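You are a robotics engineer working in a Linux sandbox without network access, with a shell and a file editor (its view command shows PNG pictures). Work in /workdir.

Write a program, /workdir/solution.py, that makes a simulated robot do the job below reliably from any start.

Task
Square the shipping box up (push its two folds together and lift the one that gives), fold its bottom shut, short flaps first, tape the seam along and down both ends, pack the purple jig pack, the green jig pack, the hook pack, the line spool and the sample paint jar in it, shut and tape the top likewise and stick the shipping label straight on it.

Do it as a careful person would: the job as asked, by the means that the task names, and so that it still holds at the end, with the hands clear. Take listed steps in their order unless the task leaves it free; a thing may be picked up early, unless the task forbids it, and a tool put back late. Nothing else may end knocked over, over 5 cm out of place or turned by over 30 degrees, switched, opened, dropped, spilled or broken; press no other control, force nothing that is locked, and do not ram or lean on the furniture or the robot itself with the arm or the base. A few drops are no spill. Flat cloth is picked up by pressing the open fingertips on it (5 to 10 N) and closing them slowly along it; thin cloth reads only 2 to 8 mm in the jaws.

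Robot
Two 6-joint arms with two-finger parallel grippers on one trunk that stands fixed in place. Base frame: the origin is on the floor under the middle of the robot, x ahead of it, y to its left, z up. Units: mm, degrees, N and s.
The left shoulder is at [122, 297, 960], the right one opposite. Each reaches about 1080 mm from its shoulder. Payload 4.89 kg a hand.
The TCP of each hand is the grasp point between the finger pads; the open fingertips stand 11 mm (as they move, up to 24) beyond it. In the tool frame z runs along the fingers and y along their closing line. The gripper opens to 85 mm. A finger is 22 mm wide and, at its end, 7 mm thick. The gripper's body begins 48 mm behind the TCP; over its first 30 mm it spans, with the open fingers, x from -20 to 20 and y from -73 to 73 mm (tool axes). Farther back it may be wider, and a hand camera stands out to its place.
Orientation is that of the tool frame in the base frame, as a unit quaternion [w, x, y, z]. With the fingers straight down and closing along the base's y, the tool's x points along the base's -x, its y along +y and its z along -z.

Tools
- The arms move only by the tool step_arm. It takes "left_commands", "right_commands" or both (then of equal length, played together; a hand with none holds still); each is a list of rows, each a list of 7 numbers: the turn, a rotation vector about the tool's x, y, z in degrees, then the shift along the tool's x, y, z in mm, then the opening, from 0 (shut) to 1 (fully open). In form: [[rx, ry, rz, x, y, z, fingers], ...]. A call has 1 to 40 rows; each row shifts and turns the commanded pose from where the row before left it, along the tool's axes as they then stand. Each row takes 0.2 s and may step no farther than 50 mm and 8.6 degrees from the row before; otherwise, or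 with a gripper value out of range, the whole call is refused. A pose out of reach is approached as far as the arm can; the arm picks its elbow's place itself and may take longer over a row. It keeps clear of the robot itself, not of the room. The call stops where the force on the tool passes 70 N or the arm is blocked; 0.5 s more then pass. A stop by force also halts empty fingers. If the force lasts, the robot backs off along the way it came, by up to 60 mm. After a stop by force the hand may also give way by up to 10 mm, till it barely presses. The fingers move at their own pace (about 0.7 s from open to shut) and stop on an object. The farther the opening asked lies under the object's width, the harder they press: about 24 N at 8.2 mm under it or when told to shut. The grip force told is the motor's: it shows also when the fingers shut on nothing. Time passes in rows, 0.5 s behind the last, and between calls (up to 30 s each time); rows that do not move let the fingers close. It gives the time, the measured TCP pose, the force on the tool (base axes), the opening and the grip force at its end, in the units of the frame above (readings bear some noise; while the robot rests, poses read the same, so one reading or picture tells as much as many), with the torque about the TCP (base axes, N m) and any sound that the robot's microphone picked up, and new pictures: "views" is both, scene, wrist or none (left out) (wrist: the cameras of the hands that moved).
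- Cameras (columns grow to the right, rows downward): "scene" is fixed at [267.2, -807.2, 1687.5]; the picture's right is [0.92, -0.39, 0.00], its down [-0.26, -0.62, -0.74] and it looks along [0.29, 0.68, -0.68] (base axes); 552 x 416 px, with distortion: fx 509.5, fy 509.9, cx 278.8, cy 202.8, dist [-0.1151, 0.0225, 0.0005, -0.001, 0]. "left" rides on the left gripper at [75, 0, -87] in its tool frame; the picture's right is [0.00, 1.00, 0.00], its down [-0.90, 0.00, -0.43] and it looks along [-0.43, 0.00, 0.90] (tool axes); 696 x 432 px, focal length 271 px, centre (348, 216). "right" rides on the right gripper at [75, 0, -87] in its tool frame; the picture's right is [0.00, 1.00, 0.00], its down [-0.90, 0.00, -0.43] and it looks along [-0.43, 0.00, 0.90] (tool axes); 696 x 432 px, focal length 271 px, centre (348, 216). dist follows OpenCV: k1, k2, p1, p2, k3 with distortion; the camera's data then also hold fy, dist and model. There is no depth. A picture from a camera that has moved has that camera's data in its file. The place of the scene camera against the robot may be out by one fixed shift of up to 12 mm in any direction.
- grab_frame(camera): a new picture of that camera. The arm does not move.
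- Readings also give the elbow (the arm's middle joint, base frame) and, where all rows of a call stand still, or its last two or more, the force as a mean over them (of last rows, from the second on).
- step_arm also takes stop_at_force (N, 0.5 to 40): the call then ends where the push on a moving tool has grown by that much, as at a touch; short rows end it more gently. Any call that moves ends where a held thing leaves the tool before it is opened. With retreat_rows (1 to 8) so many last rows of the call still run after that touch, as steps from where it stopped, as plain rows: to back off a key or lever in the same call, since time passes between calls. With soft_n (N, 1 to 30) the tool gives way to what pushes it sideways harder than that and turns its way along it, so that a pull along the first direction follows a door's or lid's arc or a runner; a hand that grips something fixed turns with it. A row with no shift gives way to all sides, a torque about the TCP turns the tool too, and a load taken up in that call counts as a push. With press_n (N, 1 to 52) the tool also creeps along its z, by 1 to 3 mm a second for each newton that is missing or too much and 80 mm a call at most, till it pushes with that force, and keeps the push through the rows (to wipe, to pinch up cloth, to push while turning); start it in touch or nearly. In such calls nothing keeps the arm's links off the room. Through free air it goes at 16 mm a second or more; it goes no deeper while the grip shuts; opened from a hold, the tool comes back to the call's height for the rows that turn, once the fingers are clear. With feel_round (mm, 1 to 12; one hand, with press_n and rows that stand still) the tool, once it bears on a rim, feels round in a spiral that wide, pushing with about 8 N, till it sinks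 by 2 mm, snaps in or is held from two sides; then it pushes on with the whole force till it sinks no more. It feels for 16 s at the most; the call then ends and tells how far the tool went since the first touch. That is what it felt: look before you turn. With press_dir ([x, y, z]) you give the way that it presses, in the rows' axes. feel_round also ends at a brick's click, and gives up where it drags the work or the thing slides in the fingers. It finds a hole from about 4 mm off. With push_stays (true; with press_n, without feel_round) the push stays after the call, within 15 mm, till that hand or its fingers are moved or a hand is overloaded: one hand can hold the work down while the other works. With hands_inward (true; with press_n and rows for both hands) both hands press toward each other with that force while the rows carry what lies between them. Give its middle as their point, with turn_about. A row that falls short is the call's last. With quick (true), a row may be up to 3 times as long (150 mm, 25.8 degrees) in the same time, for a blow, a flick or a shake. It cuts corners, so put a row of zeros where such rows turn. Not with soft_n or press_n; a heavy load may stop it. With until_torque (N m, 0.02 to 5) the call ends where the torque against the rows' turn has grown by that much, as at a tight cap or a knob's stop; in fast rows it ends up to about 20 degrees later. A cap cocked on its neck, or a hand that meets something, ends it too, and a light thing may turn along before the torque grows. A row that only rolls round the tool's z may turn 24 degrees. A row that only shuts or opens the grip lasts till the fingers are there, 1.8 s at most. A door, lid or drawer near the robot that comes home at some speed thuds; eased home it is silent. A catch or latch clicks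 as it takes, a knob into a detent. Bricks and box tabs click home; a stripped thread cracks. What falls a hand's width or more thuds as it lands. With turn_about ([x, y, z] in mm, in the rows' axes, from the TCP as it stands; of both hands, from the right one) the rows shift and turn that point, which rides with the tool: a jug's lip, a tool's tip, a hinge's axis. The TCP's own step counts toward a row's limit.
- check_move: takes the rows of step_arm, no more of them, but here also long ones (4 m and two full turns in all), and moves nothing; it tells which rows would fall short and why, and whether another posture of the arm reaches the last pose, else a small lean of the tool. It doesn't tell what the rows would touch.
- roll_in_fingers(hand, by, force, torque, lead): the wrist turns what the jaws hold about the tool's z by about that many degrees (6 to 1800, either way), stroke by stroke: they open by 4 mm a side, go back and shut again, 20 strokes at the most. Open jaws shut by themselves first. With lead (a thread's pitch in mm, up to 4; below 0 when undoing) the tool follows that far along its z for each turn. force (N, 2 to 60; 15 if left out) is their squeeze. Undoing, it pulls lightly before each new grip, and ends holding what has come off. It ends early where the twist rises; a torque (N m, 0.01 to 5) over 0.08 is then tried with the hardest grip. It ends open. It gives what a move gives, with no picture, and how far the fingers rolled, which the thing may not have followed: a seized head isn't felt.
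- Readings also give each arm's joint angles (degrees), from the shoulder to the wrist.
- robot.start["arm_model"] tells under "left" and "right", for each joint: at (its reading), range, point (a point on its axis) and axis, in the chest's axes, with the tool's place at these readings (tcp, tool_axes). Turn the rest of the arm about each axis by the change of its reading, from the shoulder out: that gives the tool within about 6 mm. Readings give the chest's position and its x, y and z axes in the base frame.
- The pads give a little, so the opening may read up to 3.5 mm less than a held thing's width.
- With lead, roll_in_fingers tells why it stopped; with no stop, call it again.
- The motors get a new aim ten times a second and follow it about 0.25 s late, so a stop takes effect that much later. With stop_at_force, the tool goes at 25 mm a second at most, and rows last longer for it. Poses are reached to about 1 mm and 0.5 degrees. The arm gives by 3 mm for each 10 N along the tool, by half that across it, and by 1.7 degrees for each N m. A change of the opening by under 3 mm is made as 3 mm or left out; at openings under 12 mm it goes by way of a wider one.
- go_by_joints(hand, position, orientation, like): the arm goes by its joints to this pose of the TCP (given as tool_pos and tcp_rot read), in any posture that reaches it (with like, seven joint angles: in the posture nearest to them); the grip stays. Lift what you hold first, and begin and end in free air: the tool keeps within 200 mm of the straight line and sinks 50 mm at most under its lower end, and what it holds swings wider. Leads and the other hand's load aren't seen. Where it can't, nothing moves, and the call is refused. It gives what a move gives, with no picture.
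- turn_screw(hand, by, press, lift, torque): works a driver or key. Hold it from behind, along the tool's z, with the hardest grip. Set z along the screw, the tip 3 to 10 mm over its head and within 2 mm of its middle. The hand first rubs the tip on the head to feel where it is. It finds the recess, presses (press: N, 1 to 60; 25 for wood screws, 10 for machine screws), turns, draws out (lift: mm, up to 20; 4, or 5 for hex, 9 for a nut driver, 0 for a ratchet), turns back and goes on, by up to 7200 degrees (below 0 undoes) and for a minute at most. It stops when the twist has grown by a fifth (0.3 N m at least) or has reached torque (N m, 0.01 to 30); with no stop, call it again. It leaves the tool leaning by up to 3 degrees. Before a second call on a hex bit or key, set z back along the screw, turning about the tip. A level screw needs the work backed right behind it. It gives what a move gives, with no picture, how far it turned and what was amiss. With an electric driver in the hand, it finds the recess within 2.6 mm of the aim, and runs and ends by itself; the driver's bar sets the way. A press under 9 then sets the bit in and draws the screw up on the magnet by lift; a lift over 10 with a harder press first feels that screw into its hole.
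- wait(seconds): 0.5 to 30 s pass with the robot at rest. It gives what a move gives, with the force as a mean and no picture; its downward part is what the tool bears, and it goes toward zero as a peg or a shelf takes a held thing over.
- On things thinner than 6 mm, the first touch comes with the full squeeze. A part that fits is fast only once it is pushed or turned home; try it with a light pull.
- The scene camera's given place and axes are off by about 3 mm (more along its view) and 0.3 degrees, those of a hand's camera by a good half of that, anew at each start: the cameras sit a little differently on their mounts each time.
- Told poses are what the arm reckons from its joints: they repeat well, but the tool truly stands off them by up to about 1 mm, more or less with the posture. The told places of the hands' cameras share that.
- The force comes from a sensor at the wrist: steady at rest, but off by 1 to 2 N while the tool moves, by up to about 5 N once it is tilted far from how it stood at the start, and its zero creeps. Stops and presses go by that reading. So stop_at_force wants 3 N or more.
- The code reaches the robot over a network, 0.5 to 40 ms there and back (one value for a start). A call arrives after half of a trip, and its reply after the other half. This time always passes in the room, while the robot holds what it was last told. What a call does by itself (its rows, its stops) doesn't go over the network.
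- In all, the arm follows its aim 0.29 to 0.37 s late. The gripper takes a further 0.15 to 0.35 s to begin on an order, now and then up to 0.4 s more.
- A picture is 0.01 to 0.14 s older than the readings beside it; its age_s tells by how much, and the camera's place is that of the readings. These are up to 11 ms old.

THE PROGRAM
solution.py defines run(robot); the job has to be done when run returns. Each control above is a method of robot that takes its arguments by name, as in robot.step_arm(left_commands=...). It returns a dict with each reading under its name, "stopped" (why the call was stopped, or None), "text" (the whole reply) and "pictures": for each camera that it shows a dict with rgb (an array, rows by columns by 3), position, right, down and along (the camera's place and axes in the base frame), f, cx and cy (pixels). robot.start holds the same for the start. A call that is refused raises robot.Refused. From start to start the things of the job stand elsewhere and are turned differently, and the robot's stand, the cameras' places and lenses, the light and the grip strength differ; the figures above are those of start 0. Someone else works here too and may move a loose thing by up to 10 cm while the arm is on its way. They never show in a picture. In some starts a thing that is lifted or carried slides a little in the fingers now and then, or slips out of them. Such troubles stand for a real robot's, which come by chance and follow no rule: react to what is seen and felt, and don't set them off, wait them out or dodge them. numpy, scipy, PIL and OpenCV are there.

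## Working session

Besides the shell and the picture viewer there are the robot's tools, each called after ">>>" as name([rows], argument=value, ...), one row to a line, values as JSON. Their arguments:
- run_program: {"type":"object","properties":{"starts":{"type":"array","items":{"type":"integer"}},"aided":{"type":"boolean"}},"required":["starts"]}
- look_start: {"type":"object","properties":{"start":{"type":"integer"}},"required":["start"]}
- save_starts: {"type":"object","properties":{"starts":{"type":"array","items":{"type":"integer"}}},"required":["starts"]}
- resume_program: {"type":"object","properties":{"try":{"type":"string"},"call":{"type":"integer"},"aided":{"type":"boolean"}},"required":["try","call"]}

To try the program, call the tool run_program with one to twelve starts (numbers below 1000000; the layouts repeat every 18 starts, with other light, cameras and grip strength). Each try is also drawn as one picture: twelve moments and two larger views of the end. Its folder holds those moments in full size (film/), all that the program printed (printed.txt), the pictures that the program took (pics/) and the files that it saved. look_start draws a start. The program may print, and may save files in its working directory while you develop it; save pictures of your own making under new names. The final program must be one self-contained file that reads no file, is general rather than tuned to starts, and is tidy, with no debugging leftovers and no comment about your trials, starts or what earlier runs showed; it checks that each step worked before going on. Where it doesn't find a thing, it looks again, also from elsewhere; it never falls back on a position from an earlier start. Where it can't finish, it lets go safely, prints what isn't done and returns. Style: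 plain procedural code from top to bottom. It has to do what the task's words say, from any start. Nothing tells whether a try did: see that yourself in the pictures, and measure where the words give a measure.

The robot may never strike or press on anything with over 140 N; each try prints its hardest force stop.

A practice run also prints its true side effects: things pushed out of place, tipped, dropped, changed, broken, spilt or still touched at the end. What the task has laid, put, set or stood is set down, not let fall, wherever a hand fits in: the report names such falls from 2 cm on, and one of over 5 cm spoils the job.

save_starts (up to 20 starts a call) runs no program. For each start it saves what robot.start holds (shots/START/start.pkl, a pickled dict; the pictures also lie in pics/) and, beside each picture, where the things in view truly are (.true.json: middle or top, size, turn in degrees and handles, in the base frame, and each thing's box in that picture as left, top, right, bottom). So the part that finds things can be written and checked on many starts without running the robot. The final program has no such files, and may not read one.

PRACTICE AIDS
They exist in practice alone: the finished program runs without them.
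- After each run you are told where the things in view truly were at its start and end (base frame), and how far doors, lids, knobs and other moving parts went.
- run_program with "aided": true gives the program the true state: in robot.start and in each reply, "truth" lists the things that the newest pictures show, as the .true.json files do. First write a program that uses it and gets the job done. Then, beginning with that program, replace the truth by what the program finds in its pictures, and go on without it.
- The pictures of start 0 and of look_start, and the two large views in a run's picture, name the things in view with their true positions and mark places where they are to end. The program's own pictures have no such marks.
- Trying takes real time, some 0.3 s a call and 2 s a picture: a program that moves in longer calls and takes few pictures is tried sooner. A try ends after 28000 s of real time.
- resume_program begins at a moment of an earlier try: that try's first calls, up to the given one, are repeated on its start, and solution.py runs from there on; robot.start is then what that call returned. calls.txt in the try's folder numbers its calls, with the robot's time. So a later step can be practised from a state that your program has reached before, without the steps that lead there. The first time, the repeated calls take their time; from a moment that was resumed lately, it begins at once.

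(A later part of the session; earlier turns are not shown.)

```bash
cd /workdir; cat dev/s1.py dev/s2.py
```

```text
"""Square up a flat shipping box, tape its bottom, pack it, tape its top and label it."""
import cv2
import numpy as np
from scipy.spatial.transform import Rotation

X, Y, Z = np.eye(3)
HANDS = ('left', 'right')
TABLE = 740
HALF_LENGTH, HALF_WIDTH = 122, 92  # from the box's middle to the middle of its walls
SHUT_HEIGHT, HALF_SHUT_HEIGHT, TUBE_HEIGHT = 95, 184, 272  # with no, one and both sets of flaps standing
SHUT_TIP, HALF_OPEN_TIP, OPEN_TIP = 24, 21, 11  # how far the fingertips stand beyond the TCP

bot = {}  # the robot, its last reply, and what each hand was told and holds
known = {}  # where things were last seen


class Trouble(Exception):
    """A step did not work."""


# ---------------------------------------------------------------- geometry
# A pose is a pair: position, and a matrix whose columns are the frame's axes.

def vec(*values):
    return np.array(values, float)


def unit(v):
    return v / np.linalg.norm(v)


def sin(degrees):
    return np.sin(np.radians(degrees))


def cos(degrees):
    return np.cos(np.radians(degrees))


def rot(axis, degrees):
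    return Rotation.from_rotvec(np.radians(degrees) * unit(axis)).as_matrix()


def frame(z, x):
    z = unit(z)
    x = unit(x - z * (x @ z))
    return np.column_stack([x, np.cross(z, x), z])


def turn_between(a, b):
    return np.degrees(Rotation.from_matrix(a.T @ b).as_rotvec())


def close_to(a, b, millimetres, degrees):
    return np.linalg.norm(a[0] - b[0]) < millimetres and np.linalg.norm(turn_between(a[1], b[1])) < degrees


def blend(a, b, share):
    turn = Rotation.from_rotvec(share * np.radians(turn_between(a[1], b[1])))
    return a[0] + share * (b[0] - a[0]), a[1] @ turn.as_matrix()


def within(base, pose):
    """A pose given in the frame `base`, in the robot's frame."""
    return base[0] + base[1] @ pose[0], base[1] @ pose[1]


def relative(base, pose):
    """A pose given in the robot's frame, in the frame `base`."""
    return base[1].T @ (pose[0] - base[0]), base[1].T @ pose[1]


def shifted(pose, by):
    return pose[0] + by, pose[1]


def turned(pose, degrees):
    return pose[0], rot(Z, degrees) @ pose[1]


def at_height(pose, z):
    return vec(*pose[0][:2], z), pose[1]


def on_table(x, y, yaw=0):
    return vec(x, y, TABLE), rot(Z, yaw)


def touching(point, axes, spot):
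    """The tool pose that puts `spot` (tool frame) on `point`."""
    return point - axes @ vec(*spot), axes


def steps(first, last, count):
    return np.linspace(first, last, count + 1)[1:]


DOWN = frame(-Z, -X)
PARK = {'left': (vec(600, 500, 1080), DOWN), 'right': (vec(600, -220, 1080), DOWN)}
WORKPLACE = on_table(747, 127, -10)  # both arms reach all of the box here


# ---------------------------------------------------------------- moving the arms

def tool(hand):
    w, x, y, z = bot['reply'][hand + '_tcp_rot']
    return vec(*bot['reply'][hand + '_tool_pos']), Rotation.from_quat([x, y, z, w]).as_matrix()


def force(hand):
    return vec(*bot['reply'][hand + '_contact_force'])


def torque(hand):
    return vec(*bot['reply'][hand + '_torque'])


def squeeze(thing):
    """The force with which the two hands press together, along the y of a thing's frame."""
    return (force('left') - force('right')) @ thing[1][:, 1] / 2


def gap(hand):
    return bot['reply'][hand + '_opening']


def aim(hand):
    return bot['aim'][hand]


def connect(robot):
    bot.update(robot=robot, reply=robot.start, heard='', holding={})
    bot['aim'] = {hand: tool(hand) for hand in HANDS}
    bot['opening'] = {hand: min(1.0, gap(hand) / 85) for hand in HANDS}
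    if RESUMED(): return  #D
    bot['gains'] = {hand: white_balance(robot.start['pictures'][hand]) for hand in HANDS}


def heard(sound):
    """How often a sound was heard since the last such question."""
    count, bot['heard'] = bot['heard'].count(sound), ''
    return count


def rows_along(start, poses, opening):
    rows = []
    for pose in poses:
        rows.append([*turn_between(start[1], pose[1]).tolist(),
                     *(start[1].T @ (pose[0] - start[0])).tolist(), float(opening)])
        start = pose
    return rows


def subdivide(routes, step, turn):
    """Cut the hands' routes into rows, so that they reach their waypoints together."""
    legs = max(len(route) for route in routes.values())
    paths = {hand: [aim(hand)] for hand in routes}
    for leg in range(legs):
        ends = {hand: (paths[hand][-1], route[min(leg, len(route) - 1)]) for hand, route in routes.items()}
        count = max(max(np.linalg.norm(b[0] - a[0]) / step, np.linalg.norm(turn_between(a[1], b[1])) / turn)
                    for a, b in ends.values())
        for hand, (a, b) in ends.items():
            paths[hand] += [blend(a, b, share) for share in steps(0, 1, max(1, int(np.ceil(count))))]
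    return {hand: path[1:] for hand, path in paths.items()}


def check_loads():
    for hand, (what, least) in list(bot['holding'].items()):
        if gap(hand) < least:
            del bot['holding'][hand]
            raise Trouble(f'the {what} slipped out of the {hand} hand')


def move(left=None, right=None, step=40, turn=7, **options):
    """Move one hand or both through a pose or a list of poses. True if a touch ended it."""
    routes = {hand: route if isinstance(route, list) else [route]
              for hand, route in zip(HANDS, (left, right)) if route is not None}
    paths = subdivide(routes, step, turn)
    while paths:
        wanted = dict(bot['aim'])
        commands = {hand + '_commands': rows_along(aim(hand), path[:40], bot['opening'][hand])
                    for hand, path in paths.items()}
        reply = bot['reply'] = bot['robot'].step_arm(**commands, **options)
        bot['heard'] += ''.join(line for line in reply['text'].split('\n') if line.startswith('heard'))
        bot['sent'] = {hand: path[:40][-1] for hand, path in paths.items()}; DEBUG(reply)  #D
        why = reply['stopped'] or ('a pose is out of reach' if 'out of reach' in reply['text'] else '')
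        if why:
            bot['aim'] = {hand: tool(hand) for hand in HANDS}
        else:
            bot['aim'].update({hand: path[:40][-1] for hand, path in paths.items()})
        check_loads()
        if not why:
            paths = {hand: path[40:] for hand, path in paths.items() if path[40:]}
        elif 'as much as was asked' in why:
            return True
        elif 'left the tool' in why:  # also told when fingers come off what they leaned on, so their gap decides
            row = int(why.split('row ')[1].split()[0])
            rest = {hand: paths[hand][row - 1:] if hand in paths else [wanted[hand]] for hand in HANDS}
            paths = subdivide(rest, step, turn)
        else:
            raise Trouble(why.split('): ', 1)[-1].split(';')[0])
    return False


def go(hand, route, **options):
    return move(**{hand: route}, **options)


def nudge(hand, by, **options):
    return go(hand, shifted(aim(hand), by), **options)


def wrist(hand, point, z):
    """For a tool at `point` along `z`: the axis of the last joint but one, and the arm's reserve of reach."""
    side = 1 if hand == 'right' else -1
    middle = point - 242 * z - vec(60, -420 * side, 960)
    heading = np.degrees(np.arctan2(middle[1], middle[0]) - np.arcsin(side * 134 / np.hypot(*middle[:2])))
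    axis = unit(np.cross(z, vec(-sin(heading), cos(heading), 0)))
    return axis, 828 - np.linalg.norm(middle - 100 * axis)


def wrist_roll(hand, pose):
    """The angle of the arm's last joint at a pose; the joint ends at 175 degrees either way."""
    x, y, z = pose[1].T
    axis, _ = wrist(hand, pose[0], z)
    return np.degrees(np.arctan2(y @ axis, -x @ axis))


def travel(step=40, **routes):
    """Move through free air, rolling each wrist the way round that its joint allows."""
    dense = {}
    for hand, route in routes.items():
        route = [aim(hand)] + (route if isinstance(route, list) else [route])
        dense[hand] = []
        for a, b in zip(route, route[1:]):
            rolls = wrist_roll(hand, a), wrist_roll(hand, b)
            count = max(np.linalg.norm(b[0] - a[0]) / step, abs(rolls[1] - rolls[0]) / 6,
                        np.linalg.norm(turn_between(a[1], b[1])) / 6)
            for share in steps(0, 1, max(1, int(np.ceil(count)))):
                point, z = a[0] + share * (b[0] - a[0]), unit((1 - share) * a[1][:, 2] + share * b[1][:, 2])
                axis, roll = wrist(hand, point, z)[0], rolls[0] + share * (rolls[1] - rolls[0])
                dense[hand].append((point, frame(z, -cos(roll) * axis - sin(roll) * np.cross(z, axis))))
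    move(**dense, step=45, turn=8.5)


def raised(hand, z):
    """The hand's pose, straight up at the height `z` if it is lower."""
    return at_height(aim(hand), max(z, aim(hand)[0][2]))


def park(*hands):
    travel(**{hand: [raised(hand, 980), PARK[hand]] for hand in hands})


def press(hand, way, newtons, free, stiffness):
    """Push along `way` till the force has grown from `free` by `newtons`. Gives how far the hand was moved."""
    total, shift = 0, 0
    for _ in range(8):
        missing = newtons + (force(hand) - free) @ way
        LOG(f'{newtons - missing:.1f}@{total:.1f}')  #D
        if -0.3 * newtons < missing < 0.15 * newtons:
            return total
        if total > 21:
            break
        if missing * shift < 0:
            stiffness *= 1.7
        shift = np.clip(missing / stiffness, -6, 6)
        nudge(hand, shift * way, step=4)
        total += shift
    if newtons + (force(hand) - free) @ way > 0.4 * newtons:
        raise Trouble(f'the {hand} hand found nothing to press on')
    return total


def fingers(**openings):
    """Set the openings that the next move takes along."""
    for hand, opening in openings.items():
        bot['opening'][hand] = min(1, opening)
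        bot['holding'].pop(hand, None)


def grip(**openings):
    """Open or shut the fingers where the hands stand."""
    fingers(**openings)
    move(**{hand: aim(hand) for hand in openings})


def pinch(hand, what, width=4, opening=0):
    """Close the fingers to an opening in mm, and check by their gap that they hold the thing."""
    grip(**{hand: opening / 85})
    least = opening + 0.35 * (width - opening)
    if not least < gap(hand) < width + 6:
        raise Trouble(f'the {hand} hand missed the {what}')
    bot['holding'][hand] = what, least


def back_off(*hands):
    """Let go, and draw the hands back along their fingers, or else up and toward the robot."""
    grip(**{hand: (gap(hand) + 15) / 85 for hand in hands})
    for hand in hands:
        try:
            nudge(hand, -np.clip(1080 - aim(hand)[0][2], 0, 70) * aim(hand)[1][:, 2], step=20)
        except Trouble:
            nudge(hand, vec(-40, 0, 40), step=20)


def persist(step, hands, tries=3):
    """Do a step; where it fails, draw these hands back and do it again."""
    for _ in range(tries - 1):
        try:
            return step()
        except Trouble as trouble:
            print(f'Trying again, as {trouble}.')
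            back_off(*hands)
    return step()


# ---------------------------------------------------------------- seeing
# A shape is a list of convex parts, each its corners (in the thing's frame) and the colours it shows.

COLOURS = {  # least and most hue, least saturation
    'red': (-20, 13, 0.5), 'card': (24, 41, 0.28), 'tape': (22, 38, 0.56), 'yellow': (41, 66, 0.45),
    'green': (70, 105, 0.36), 'blue': (206, 238, 0.31), 'purple': (245, 300, 0.28),
}
FINGER_GREY = vec(1.06, 1, 0.93)  # red, green and blue of the fingers under the light that these hues are for
VIEWPOINTS = {'left': [(720, 480, 1060), (720, 340, 1060), (760, 640, 1040), (640, 520, 1060)],
              'right': [(740, -190, 1060), (760, -340, 1040), (720, -90, 1060), (620, -230, 1060)]}


def block(length, width, height, at=(0, 0, 0)):
    return vec(*at) + [(x * length / 2, y * width / 2, z * height) for x in (-1, 1) for y in (-1, 1) for z in (0, 1)]


def drum(diameter, height, at=(0, 0, 0)):
    return vec(*at) + [(diameter / 2 * cos(a), diameter / 2 * sin(a), z) for a in range(0, 360, 20) for z in (0, height)]


def white_balance(picture):
    """The gains that take off a camera's colour cast, by the dark fingers at the foot of its picture."""
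    rgb = np.float32(picture['rgb'])
    pixels = cv2.blur(rgb[-len(rgb) // 5:], (5, 5)).reshape(-1, 3)
    brightness = pixels.sum(axis=1)
    low, high = np.percentile(brightness, (10, 40))
    grey = pixels[(low <= brightness) & (brightness <= high)].mean(axis=0)
    return (FINGER_GREY * grey[1] / grey) ** 0.8


def look(hand):
    """A new picture of a hand's camera, with a mask for each colour."""
    reply = bot['robot'].grab_frame(camera=hand)
    bot['truth'] = reply.get('truth', [])  #D
    view = dict(reply['pictures'][hand])
    smooth = cv2.GaussianBlur(np.float32(view['rgb'] * bot['gains'][hand] / 255), (0, 0), 0.7)
    hue, saturation, value = cv2.split(cv2.cvtColor(smooth, cv2.COLOR_RGB2HSV))
    for name, (low, high, least) in COLOURS.items():
        view[name] = ((hue - low) % 360 < high - low) & (saturation > least) & (value > 0.13)
    view['white'] = (saturation < 0.45) & (value > 0.58) & ~view['card']
    view['saturation'] = saturation * (value > 0.13)
    view['axes'] = np.column_stack([view['right'], view['down'], view['along']])
    return view


def project(view, points):
    seen = (points - view['position']) @ view['axes']
    return np.float32(view['f'] * seen[..., :2] / np.maximum(seen[..., 2:], 10) + (view['cx'] - 0.5, view['cy'] - 0.5))


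def sample(view, layer, points):
    return cv2.remap(np.float32(view[layer]), np.array(project(view, points), ndmin=3), None, cv2.INTER_LINEAR)


def blobs(view, colour, z):
    """Where the largest patches of a colour lie over the table, if they are at the height `z`."""
    mask = cv2.morphologyEx(np.uint8(view[colour]), cv2.MORPH_CLOSE, np.ones((7, 7)))
    _, _, stats, middles = cv2.connectedComponentsWithStats(mask)
    points = []
    for area, (u, v) in sorted(zip(stats[1:, cv2.CC_STAT_AREA], middles[1:].tolist()), reverse=True):
        ray = view['axes'] @ vec(u - view['cx'], v - view['cy'], view['f'])
        point = view['position'] + ray * (z - view['position'][2]) / min(ray[2], -1)
        if area > 40 and 520 < point[0] < 1200 and abs(point[1]) < 950:
            points.append(point)
    return points[:4]


def outline(view, corners):
    """Spots along the silhouette of a convex body, and the way out of it in the picture at each."""
    hull = cv2.convexHull(project(view, corners), returnPoints=False).ravel()
    loop = corners[[*hull, hull[0]]]
    way = np.r_[0, np.cumsum(np.linalg.norm(np.diff(loop, axis=0), axis=1))]
    at = (np.arange(64) + 0.5) * way[-1] / 64
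    spots = np.column_stack([np.interp(at, way, column) for column in loop.T])
    sides = np.diff(project(view, loop), axis=0)[np.searchsorted(way, at) - 1]
    return spots, sides[:, ::-1] * np.float32([1, -1]) / (np.linalg.norm(sides, axis=1, keepdims=True) + 1e-6)


def match(view, shape, guess, span, swing, step=6):
    """Shift and turn a shape on the level till its outline lies on its colours' edges. Gives a score up to 1 and the pose."""
    point, axes = guess
    size = max(np.linalg.norm(corners[:, :2], axis=1).max() for corners, _ in shape)
    masks = [np.float32(np.any([view[colour] for colour in colours], axis=0)) for _, colours in shape]
    while True:
        blur = max(0.9, 0.5 * step * view['f'] / np.linalg.norm(point - view['position']))
        soft = [cv2.GaussianBlur(mask, (0, 0), blur) for mask in masks]
        grid = step * np.arange(-(span // step), span // step + 1)
        shifts = np.array([(x, y, 0) for x in grid for y in grid])
        turn = np.degrees(step / size)
        trials = []
        for yaw in turn * np.arange(-(swing // turn), swing // turn + 1):
            scores = 0
            for (corners, _), mask in zip(shape, soft):
                spots, outward = outline(view, point + corners @ (rot(Z, yaw) @ axes).T)
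                pixels = project(view, spots + shifts[:, None])
                inner, outer = (cv2.remap(mask, np.float32(pixels + side * 1.7 * blur * outward), None, cv2.INTER_LINEAR,
                                          borderMode=cv2.BORDER_REPLICATE) for side in (-1, 1))
                scores += (inner - outer).mean(axis=1) / len(shape)
            trials.append((scores.max(), yaw, scores.argmax()))
        score, yaw, best = max(trials)
        point, axes = point + shifts[best], rot(Z, yaw) @ axes
        if step < 1:
            return score, (point, axes)
        span, swing, step = 1.7 * step, min(swing, 1.7 * turn), step / 3


def find(hand, what, spot):
    """Look over the hand's side of the table, from one place after another, till `spot` gives something."""
    for point in VIEWPOINTS[hand]:
        fingers(**{hand: 1})
        travel(**{hand: [raised(hand, 980), (vec(*point), DOWN)]})
        found = spot(look(hand))
        if found:
            return found
    raise Trouble(f'the {what} is not to be seen')


def box_shape(height, skew=0):
    corners = np.vstack([block(246, 176, height - 5), block(236, 186, height - 2)])
    return [(corners + np.outer(corners[:, 1], sin(skew) * X), ('card',))]


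def spot_box(view, height, span, least=0.4):
    """The frame on the table under the standing box, which may be a little out of square."""
    _, rough = match(view, box_shape(height), known['box'], span, span / 4, 9)
    score, box = max((match(view, box_shape(height + more, skew), rough, 9, 4, 2.7)
                      for more in (-4, -2, 0, 2, 4) for skew in (-2.3, 0, 2.3)), key=lambda found: found[0])
    SEEN('shipping box inside', score, box, view, box_shape(height))  #D
    return box if score > least else None


def find_box(height):
    """Look at the standing box with the left hand. Gives the frame in the middle of its top, and the picture."""
    for offset in ((-70, 120), (-90, 20), (-160, 70)):
        fingers(left=1)
        travel(left=[raised('left', TABLE + height + 60), (known['box'][0] + (*offset, height + 150), DOWN)])
        view = look('left')
        box = spot_box(view, height, 110)
        if box:
            known['box'] = box
            return shifted(box, height * Z), view
    raise Trouble('the box is not to be seen')
```

```bash
cd /workdir; cat dev/s3.py dev/s4.py
```

```text
# ---------------------------------------------------------------- squaring the box
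# `fold` is the frame on the table at the middle of the left fold: x away from the robot, y to the left.

FLAT_BOX = [(block(272, 418, 0, (0, 0, 11)), ('card',))]
LYING = on_table(765, 282)  # the left fold of the opened tube
STANDING = on_table(760, 172, -90)  # the middle of the tube that was stood up


def left_tip(fold, y, z=0.5, lean=0):
    return within(fold, touching(vec(10, y, z + 12 * max(0, sin(lean))), rot(X, -lean) @ DOWN, (0, -7, SHUT_TIP)))


def right_tip(fold, y, z=1.5, lean=0):
    return within(fold, touching(vec(27, y, z), rot(X, lean) @ DOWN, (0, 7, SHUT_TIP)))


def under_wall(fold, angle, radius=155, lower=0, lean=55):
    """The right fingertips under the right wall, which stands at `angle`."""
    return right_tip(fold, -240 - radius * cos(angle) - 2 * sin(angle), 3 + radius * sin(angle) - lower, lean)


def short_flap(hand, angle, back=0):
    """The grip from the front on a short bottom flap of the lying tube, whose short walls stand at `angle`."""
    up = vec(0, -cos(angle), sin(angle))
    foot, tilt = (6, 30) if hand == 'left' else (6 - 2 * HALF_LENGTH, 0)
    z = cos(tilt) * X - sin(tilt) * up
    return within(LYING, (vec(-107, foot - 2, 3) + 90 * up - back * z, frame(z, -up)))


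def spot_flat_box(view):
    score, flat = match(view, FLAT_BOX, on_table(800, 180), 160, 25, 12)
    SEEN('flat', score, flat, view, FLAT_BOX)  #D
    return flat if score > 0.3 else None


def fingertips_at_folds():
    """Set a fingertip on the table at each fold of the flat box. Gives the frame of the left fold."""
    def both(out, z, **options):  # the left hand leans inward, to keep off what stands beside the box
        return move(left=left_tip(fold, out, z, -24), right=right_tip(fold, -422 - out, 1.2 * z), **options)

    flat = find('left', 'flat box', spot_flat_box)
    fold = shifted(flat, flat[1] @ (210 * Y))
    fingers(left=0, right=0)
    travel(left=left_tip(fold, -8, 130, -24), right=right_tip(fold, -414, 95))
    if not close_to(flat, match(look('left'), FLAT_BOX, flat, 120, 25, 12)[1], 20, 6):
        raise Trouble('the flat box has been moved')
    both(-8, 16, step=15)
    both(12, 16, step=6)  # going outward just over the card moves aside a pack that lies close to a fold
    if both(10, 3, step=5, stop_at_force=8):
        raise Trouble('a fingertip came down on something')
    both(10, 1)
    fold = shifted(fold, fold[1] @ (np.clip(LYING[0][1] + 40 - fold[0][1], -32, 0) * Y))
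    both(1, 1, step=4)  # this slides the box aside, which makes room for the left hand to stand upright
    tb('slid')  #D
    move(left=left_tip(fold, 7), right=right_tip(fold, -424), turn=4)
    tb('seated')  #D
    return fold


def take_short_flap(hand):
    fingers(**{hand: 0.45})
    before = short_flap(hand, 40, 70)
    travel(**{hand: [shifted(before, 70 * Z), before]})
    go(hand, short_flap(hand, 40), step=15)
    pinch(hand, 'short flap')


def open_tube():
    """Squeeze the two folds, lift the right one, and end with the right hand on the right flap."""
    fold = fingertips_at_folds()
    move(left=left_tip(fold, -13), right=right_tip(fold, -410), step=2)
    tb('squeezed')  #D
    if squeeze(fold) < 15:
        raise Trouble('the folds were not firmly between the hands')
    go('right', right_tip(fold, -410, 19.5), step=3)
    move(left=left_tip(fold, 0), right=right_tip(fold, -418, 35), step=3)
    tb('lifted')  #D
    shares = steps(0, 1, 16)
    move(left=[left_tip(blend(fold, LYING, s), 0, lean=8 * s) for s in shares],
         right=[under_wall(blend(fold, LYING, s), 14 + 36 * s, 180 - 20 * s, 12 - 12 * s, 48 * s) for s in shares])
    for angles in (steps(50, 83, 11), steps(83, 40, 9)):
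        move(left=[left_tip(LYING, 0, lean=0.85 * a - 34.5) for a in angles], right=[under_wall(LYING, a) for a in angles])
        tb('open')  #D
    go('left', [left_tip(LYING, 15, 30), left_tip(LYING, 20, 170)])
    take_short_flap('left')
    go('right', [under_wall(LYING, 36, 250), shifted(under_wall(LYING, 36, 250), vec(-210, -30, 20))])
    take_short_flap('right')
    tb('gripped', 'left')  #D
    grip(left=0.4)
    go('left', [short_flap('left', 40, 60), short_flap('left', 90, 70)])


def stand_tube_up():
    """Bend the tube past square by its right flap, take the left one too, and stand it bottom up."""
    go('right', [short_flap('right', a) for a in steps(40, 133, 19)])
    bot['robot'].wait(seconds=15)
    go('right', [short_flap('right', a) for a in steps(133, 90, 9)])
    fingers(left=0.45)
    go('left', short_flap('left', 90), step=15)
    pinch('left', 'short flap')
    tb('both')  #D
    middle = shifted(LYING, vec(0, -118, 93))
    held = {hand: relative(middle, aim(hand)) for hand in HANDS}
    poses = [at_height(blend(middle, (STANDING[0], rot(Y, 90)), s),
                       TABLE + 136 * sin(90 * s) + 93 * cos(90 * s) + min(12, 60 * s)) for s in steps(0, 1, 18)]
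    move(**{hand: [within(pose, held[hand]) for pose in poses] for hand in HANDS})
    move(**{hand: shifted(aim(hand), -10 * Z) for hand in HANDS}, step=4)
    tb('down')  #D
    grip(left=0.4, right=0.4)
    move(**{hand: shifted(aim(hand), vec(-35, 0, 75)) for hand in HANDS}, step=20)
    known['box'] = STANDING
    tb('stands', 'left')  #D


def square_box():
    park('right')
    persist(open_tube, HANDS)
    stand_tube_up()


# ---------------------------------------------------------------- shutting four flaps
# `top` is the frame in the middle of the face to be shut: x along the seam, y across it.

def on_flap(outward, angle, radius, along=0, clear=2):
    """A point over the outer face of the flap on the side `outward`, folded by `angle`."""
    hinge = outward * HALF_LENGTH - 6 * Z if outward[0] else outward * HALF_WIDTH - 2 * Z
    up, out = cos(angle) * Z - sin(angle) * outward, cos(angle) * outward + sin(angle) * Z
    return hinge + radius * up + clear * out + along * (Y if outward[0] else X)


def on_far_flap(top, angle, clear=2):
    axes = rot(Y, -15 * max(0, 1 - angle / 60)) @ rot(Z, 90) @ DOWN
    return within(top, touching(on_flap(X, angle, 74, 30, clear), axes, (0, -42.5 - 3 * sin(angle), OPEN_TIP)))


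def crease_short_flaps(top):
    """Fold the short flaps of the empty box well past flat. They stay nearly shut, and keep it square."""
    def fingertip(outward, angle, radius=62, clear=2):
        axes = rot(np.cross(Z, outward), 20 * max(0, 1 - angle / 130)) @ rot(Z, 90) @ DOWN
        return within(top, touching(on_flap(outward, angle, radius, 0, clear), axes, (0, 7 * outward[0], SHUT_TIP)))

    def both(angles, **where):
        move(left=[fingertip(-X, a, **where) for a in angles], right=[fingertip(X, a, **where) for a in angles], step=25)

    fingers(left=0, right=0)
    both([0], radius=125, clear=22)
    both([0], clear=17)
    tb('folding')  #D
    both([0, *steps(0, 130, 18)])
    bot['robot'].wait(seconds=8)
    both(steps(130, 60, 8))
    move(left=shifted(aim('left'), vec(0, 60, 100)), right=shifted(aim('right'), vec(0, -250, 100)))
    tb('creased', 'left')  #D


def bring_to_workplace(height):
    """Draw the open box over the table by a long flap, unless it is in place. Gives the frame where its flaps fold."""
    flap = vec(0, HALF_WIDTH, height - 16), DOWN
    for _ in range(3):
        find_box(height)
        if close_to(known['box'], WORKPLACE, 12, 4):
            return shifted(known['box'], (height - 88) * Z)
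        fingers(left=0.5)
        travel(left=within(known['box'], shifted(flap, 65 * Z)))
        go('left', within(known['box'], flap), step=20)
        pinch('left', 'long flap')
        tb('taken')  #D
        go('left', [within(blend(known['box'], WORKPLACE, s), shifted(flap, Z)) for s in steps(0, 1, 15)])
        grip(left=0.3)
        known['box'] = WORKPLACE
    raise Trouble('the box does not stay at the workplace')


def hold_short_flaps(top):
    """Press both creased short flaps flat, with a finger of the left hand on each."""
    fingers(left=1)
    travel(left=[shifted(on_far_flap(top, 93), 130 * Z), shifted(on_far_flap(top, 93), 35 * Z)])
    go('left', on_far_flap(top, 93), step=10)
    tb('held', 'left')  #D


def fold_short_flaps(top):
    """Fold both short flaps at once; the left hand's open fingers end up holding both."""
    def near(angle, clear=2):
        point = on_flap(-X, angle, 62 - 10 * sin(angle) ** 4, -25, clear + 11 * abs(sin(angle - 45)))
        return within(top, touching(point, rot(Y, -45) @ DOWN, (0, 0, SHUT_TIP)))

    fingers(left=1, right=0)
    travel(left=shifted(on_far_flap(top, 0, 18), 55 * Z), right=shifted(near(0, 60), top[1] @ vec(0, -200, 60)))
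    move(left=on_far_flap(top, 0, 18), right=[near(0, 40), near(0, 18)])
    tb('pre')  #D
    angles = [0, *steps(0, 92, 18)]
    move(left=[on_far_flap(top, min(a, 25 + a / 2)) for a in angles], right=[near(a) for a in angles], step=10)
    tb('mid', 'left')  #D
    go('left', [on_far_flap(top, a) for a in steps(71, 93, 5)])
    tb('short', 'left')  #D
    go('right', [shifted(aim('right'), top[1] @ vec(-125, across, 40)) for across in (-30, -170)])


def fold_long_flaps(top):
    """Fold both long flaps; the left hand ends up holding them flat, a finger on each."""
    def right_flap(angle, along=-118):
        return within(top, (on_flap(-Y, angle, 74, along, 0), rot(X, -angle) @ frame(vec(1, 0, -0.08), -Z)))

    def left_flap(angle, clear=2):
        spot = 11 * sin(angle), 22.5 + 3 * sin(angle), HALF_OPEN_TIP
        return within(top, touching(on_flap(Y, angle, 66, -50, clear), rot(Y, -10) @ DOWN, spot))

    fingers(right=0.6)
    over = shifted(right_flap(0), 60 * Z)
    travel(right=[shifted(over, top[1] @ vec(15, -120, 0)), over])
    go('right', right_flap(0), step=15)
    pinch('right', 'long flap')
    tb('gripA')  #D
    go('right', [right_flap(a) for a in steps(0, 75, 15)])
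    tb('A', 'left')  #D
    nudge('left', 115 * Z)
    free = force('left')
    fingers(left=0.53)
    go('left', [shifted(left_flap(0, 20), 50 * Z), left_flap(0, 20)])
    go('left', [left_flap(a) for a in (0, *steps(0, 73, 15))], step=10)
    tb('B', 'left')  #D
    grip(right=0.1)
    go('right', right_flap(75, -160), step=15)
    go('left', [left_flap(a) for a in steps(73, 90, 4)] + [left_flap(90, -3)])
    press('left', -Z, 20, free, 2.7)
    tb('flat', 'left')  #D
    if tool('left')[0][2] > left_flap(90, 8)[0][2]:
        raise Trouble('the long flaps do not lie flat')
    nudge('right', top[1] @ vec(0, -200, 70))
    known['box'] = shifted(known['box'], top[1] @ (-6.5 * Y))  # the held flap draws the box after it


def shut_bottom():
    crease_short_flaps(shifted(STANDING, HALF_SHUT_HEIGHT * Z))
    top = persist(lambda: bring_to_workplace(TUBE_HEIGHT), ['left'])
    hold_short_flaps(top)
    fold_long_flaps(top)


def shut_top():
    top = persist(lambda: bring_to_workplace(HALF_SHUT_HEIGHT), ['left'])
    fold_short_flaps(top)
    fold_long_flaps(top)


# ---------------------------------------------------------------- taping
# The frame of the lying gun is on the table under the roll's axle: x toward the nose, z up.

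GUN = [(block(120, 22, 30, (-132, -25, 14)), ('red',)), (drum(74, 0, (0, 0, 54)), ('red',)),
       (drum(108, 48, (0, 0, 5)), ('red', 'tape'))]
GUN_GRIP = vec(-94, -25, 26), frame(vec(1, 0, -1), X)
ROLLER = vec(103.5, -60.5, 29)


def spot_gun(view):
    matches = [match(view, GUN, on_table(*point[:2]), 48, 180, 8) for point in blobs(view, 'red', TABLE + 54)]
    score, gun = max(matches, key=lambda found: found[0], default=(0, None))
    SEEN('red tape gun', score, gun, view, GUN)  #D
    return gun if score > 0.36 else None


def gun_grip(gun):
    """The grip on the lying gun's handle, turned a little where the wrist would be at its end."""
    grips = [turned(within(gun, GUN_GRIP), skew) for skew in (0, -3, 3, -6, 6, -9, -12)]
    return next((pose for pose in grips if abs(wrist_roll('right', pose)) < 172), grips[0])


def hub_mask():
    """Where the red hub of the gripped gun shows, in the upper part of the hand's picture."""
    red = look('right')['red']
    return red[:len(red) * 2 // 5]


def gun_has_slid():
    kept = (hub_mask() & known['hub']).sum()
    LOG(f'seat {kept / known["hub"].sum():.2f}\n')  #D
    return kept < 0.8 * known['hub'].sum()


def take_gun():
    gun = find('right', 'tape gun', spot_gun)
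    fingers(right=0.6)
    for _ in range(4):
        over = shifted(gun_grip(gun), 100 * Z)
        travel(right=[at_height(over, 990), over] if not close_to(aim('right'), over, 130, 30) else over)
        before, gun = gun, spot_gun(look('right'))
        if gun is None:
            break
        if close_to(before, gun, 12, 4):
            pose = gun_grip(gun)
            travel(right=shifted(pose, 45 * Z))
            if go('right', pose, step=5, stop_at_force=10):
                raise Trouble('a finger came down on the tape gun')
            pinch('right', 'tape gun', 23)
            known.setdefault('gun', gun)
            known['hub'] = hub_mask()
            nudge('right', 60 * Z, step=15)
            if gun_has_slid():
                go('right', pose, step=4)
                raise Trouble('the tape gun slid in the fingers')
            return
    raise Trouble('the tape gun was lost from sight')


def put_gun_back():
    """Lay the gun where it lay, picking it up again if it has slipped."""
    if 'right' not in bot['holding']:
        if close_to(find('right', 'tape gun', spot_gun), known['gun'], 25, 15):
            return
        take_gun()
    pose = gun_grip(known['gun'])
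    travel(right=[shifted(pose, vec(-60, -30, 230)), shifted(pose, 130 * Z)], step=30)
    if not gun_has_slid():
        travel(right=shifted(pose, 25 * Z), step=25)
    go('right', shifted(pose, -2 * Z), step=4, stop_at_force=12)
    grip(right=0.6)
    nudge('right', 100 * Z)
    gun = spot_gun(look('right'))
    if gun is None or not close_to(gun, known['gun'], 35, 20):
        raise Trouble('the tape gun does not lie in its place')


def roll_tape(top):
    """Roll one strip up the far end, along the seam and down the near end, and cut it."""
    def roller(x, z, pitch, y=0):
        axes = rot(X, 90) @ rot(Z, -pitch)
        return within(top, within((vec(x, y, z) - axes @ ROLLER, axes), GUN_GRIP))

    def lay(stretch, way, stiffness, rips, depth=0):
        """Roll along a stretch, again and harder till the tape is heard to run. Gives how deep the roller was set."""
        for newtons in (8, 10, 12):
            go('right', shifted(stretch[0], depth * way), step=5)
            depth += press('right', way, newtons, free, stiffness)
            go('right', [shifted(pose, depth * way) for pose in stretch[1:]], step=6)
            rips -= heard('rip')
            LOG(f'rips {-rips} {(top[1].T @ (force("right") - free)).round()} {GUNOFF()}\n')  #D
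            if rips <= 0:
                return depth
            go('right', [shifted(pose, -12 * way) for pose in stretch[::-1]], step=10)
        raise Trouble('the tape did not take')

    end, tail, along = 124, 62, top[1][:, 0]
    beside = roller(110, 60, 60, -220)
    unwound = [at_height(aim('right'), 1000)] if wrist_roll('right', aim('right')) > 0 else []
    travel(right=[*unwound, beside, roller(end + 24, 40, 70), roller(end + 24, -tail, 78)], step=25)
    if gun_has_slid():
        raise Trouble('the tape gun slid in the fingers')
    free = force('right')
    heard('rip')
    far = end + 5 - lay([roller(end + 5, -tail, 78), roller(end + 5, -12, 78)], -along, 0.7, 2)
    go('right', [roller(far + 5, 0, 78), roller(far + 3, 12, 78), roller(far - 8, 8, 78)], step=5)
    depth = lay([roller(far - 22, 6, 78), roller(70, 6, 78)], -Z, 2.0, 1)
    brace_box(top)
    lay([roller(70, 6, 78), roller(0, 5, 62), roller(3 - end, 3, 48)], -Z, 2.0, 6, depth)
    go('right', [roller(-end - 14, 5, 44), roller(-end - 26, 0, 38), roller(-end - 22, -12, 32)], step=4)
    near = -end - 6 + lay([roller(-end - 6, -12, 30), roller(-end - 6, 4 - tail, 30)], along, 1.0, 2)
    go('right', [roller(near - 2, 4 - tail, 45), roller(near - 8, 4 - tail, 58)], turn=3)
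    LOG(f'cut {bot["heard"]}\n')  #D
    go('right', roller(-end - 45, 4 - tail, 55), step=10)
    go('right', [roller(-end - 45, 40, 50), roller(-60, 80, 45, -220)], step=25)
    tb('taped', 'left')  #D
    if not heard('snap'):
        raise Trouble('the tape was not cut')


def brace_box(top):
    """Move the left hand off the seam, to press on the box's left edge."""
    brace = within(top, touching(vec(-20, 84, 0), rot(X, -30) @ rot(Z, -90) @ DOWN, (11, 0, HALF_OPEN_TIP)))
    if close_to(aim('left'), brace, 20, 10):
        return
    nudge('left', 45 * Z)
    travel(left=[shifted(aim('left'), top[1] @ (110 * Y)), shifted(brace, 35 * Z), shifted(brace, 8 * Z)])
    free = force('left')
    go('left', shifted(brace, -7 * Z), step=4)
    press('left', -Z, 20, free, 2.4)
    tb('brace')  #D


def lay_strip(height):
    if aim('left')[0][2] > TABLE + height + 32:
        brace_box(shifted(known['box'], height * Z))
    take_gun()
    press('left', -Z, 20, np.zeros(3), 2.5)  # a stop of the other arm ends this push
    box = spot_box(look('left'), height, 27, 0.28)
    if box:  # from so close, only a part of it shows, so the picture counts for little unless the box has slid
        known['box'] = blend(known['box'], box, 0.3 if close_to(known['box'], box, 14, 4) else 1)
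    LOG(f'use {known["box"][0][:2].round()} {BOXERR()}\n')  #D
    try:
        roll_tape(shifted(known['box'], height * Z))
    except Trouble:
        if 'right' in bot['holding']:
            go('right', [shifted(aim('right'), vec(0, aside, 115)) for aside in (0, -200)], step=25)
            persist(put_gun_back, ['right'])
        raise


def bare_stretches(height):
    """Where no strip stands out from the card, seen from before and from behind the box."""
    top, _ = find_box(height)
    lines = {'seam': np.linspace((-110, 0, 0), (110, 0, 0), 20), 'near end': np.linspace((-124, 0, -10), (-124, 0, -42), 20),
             'far end': np.linspace((124, 0, -10), (124, 0, -42), 20)}
    shown = dict.fromkeys(lines, False)
    for end, pose in (('near end', (vec(-130, 0, 70), DOWN)), ('far end', (vec(150, 0, 60), rot(Y, -25) @ rot(Z, -150) @ DOWN))):
        travel(left=within(top, pose))
        view = look('left')
        for part in ('seam', end):
            spots = lines[part] + np.outer((-8, -42, 42), Y)[:, None]
            strip, *beside = sample(view, 'saturation', top[0] + spots @ top[1].T)
            shown[part] |= np.abs(strip - beside).min(axis=0) > 0.035
        KEEP('tape', view, top, lines.values())  #D
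    LOG(f'tape shares {[s.mean() for s in shown.values()]}\n'.replace('np.float64', ''))  #D
    return [part for part in lines if shown[part].mean() < 0.35]


def tape_seam(height):
    """Tape the flaps that the left hand holds shut, and put the gun back."""
    known.pop('gun', None)
    for _ in range(2):
        persist(lambda: lay_strip(height), ['right'], 5)
        nudge('left', 60 * Z)
        persist(put_gun_back, ['right'], 4)
        park('right')
        bare = bare_stretches(height)
        if not bare:
            return
        print(f'No tape shows on the {" and the ".join(bare)}.')
    raise Trouble('the tape does not hold all along')


# ---------------------------------------------------------------- turning the box over

def quarter_turn(box, goal, below, ahead):
    """Tip the box away from the robot between both hands; `below` and `ahead` are its reaches from its walls' middle."""
    def hands(angle, off, lift=0):
        point, axes = blend(box, goal, angle / 90)
        middle = point + (below * cos(angle) + ahead * sin(angle) + lift) * Z, axes @ rot(Y, angle + 15)
        return {hand: within(middle, touching(side * (HALF_WIDTH + 2 + off) * Y,
                                              frame(vec(cos(35), -side * sin(35), 0), side * Y), (-11, 0, 18)))
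                for hand, side in zip(HANDS, (1, -1))}

    def both(poses, **options):
        move(**{hand: [pose[hand] for pose in poses] for hand in HANDS}, **options)

    fingers(left=0.7, right=0.7)
    travel(**hands(0, 30, 50))
    both([hands(0, 12)])
    free = squeeze(box)
    both([hands(0, -5)], step=3)
    tb('squeeze')  #D
    if squeeze(box) - free < 4:
        raise Trouble('the box was not between the hands')
    both([hands(a, -5, 10 * min(1, a / 10)) for a in steps(0, 90, 18)])
    both([hands(90, -5, -1)], step=3)
    held = squeeze(goal)
    both([hands(90, 8)], step=3)
    LOG(f'squeeze held {held - squeeze(goal):.1f}\n')  #D
    if held - squeeze(goal) < 3:
        raise Trouble('the box slipped from between the hands')
    both([hands(90, 30, 10)])


def turn_over():
    travel(left=shifted(aim('left'), 170 * Y))
    quarter_turn(known['box'], WORKPLACE, 137, 124)
    quarter_turn(WORKPLACE, WORKPLACE, 124, 47)
    tb('over', 'left')  #D
    known['box'] = WORKPLACE
    move(**{hand: shifted(aim(hand), 190 * Z) for hand in HANDS})
    park('right')
```

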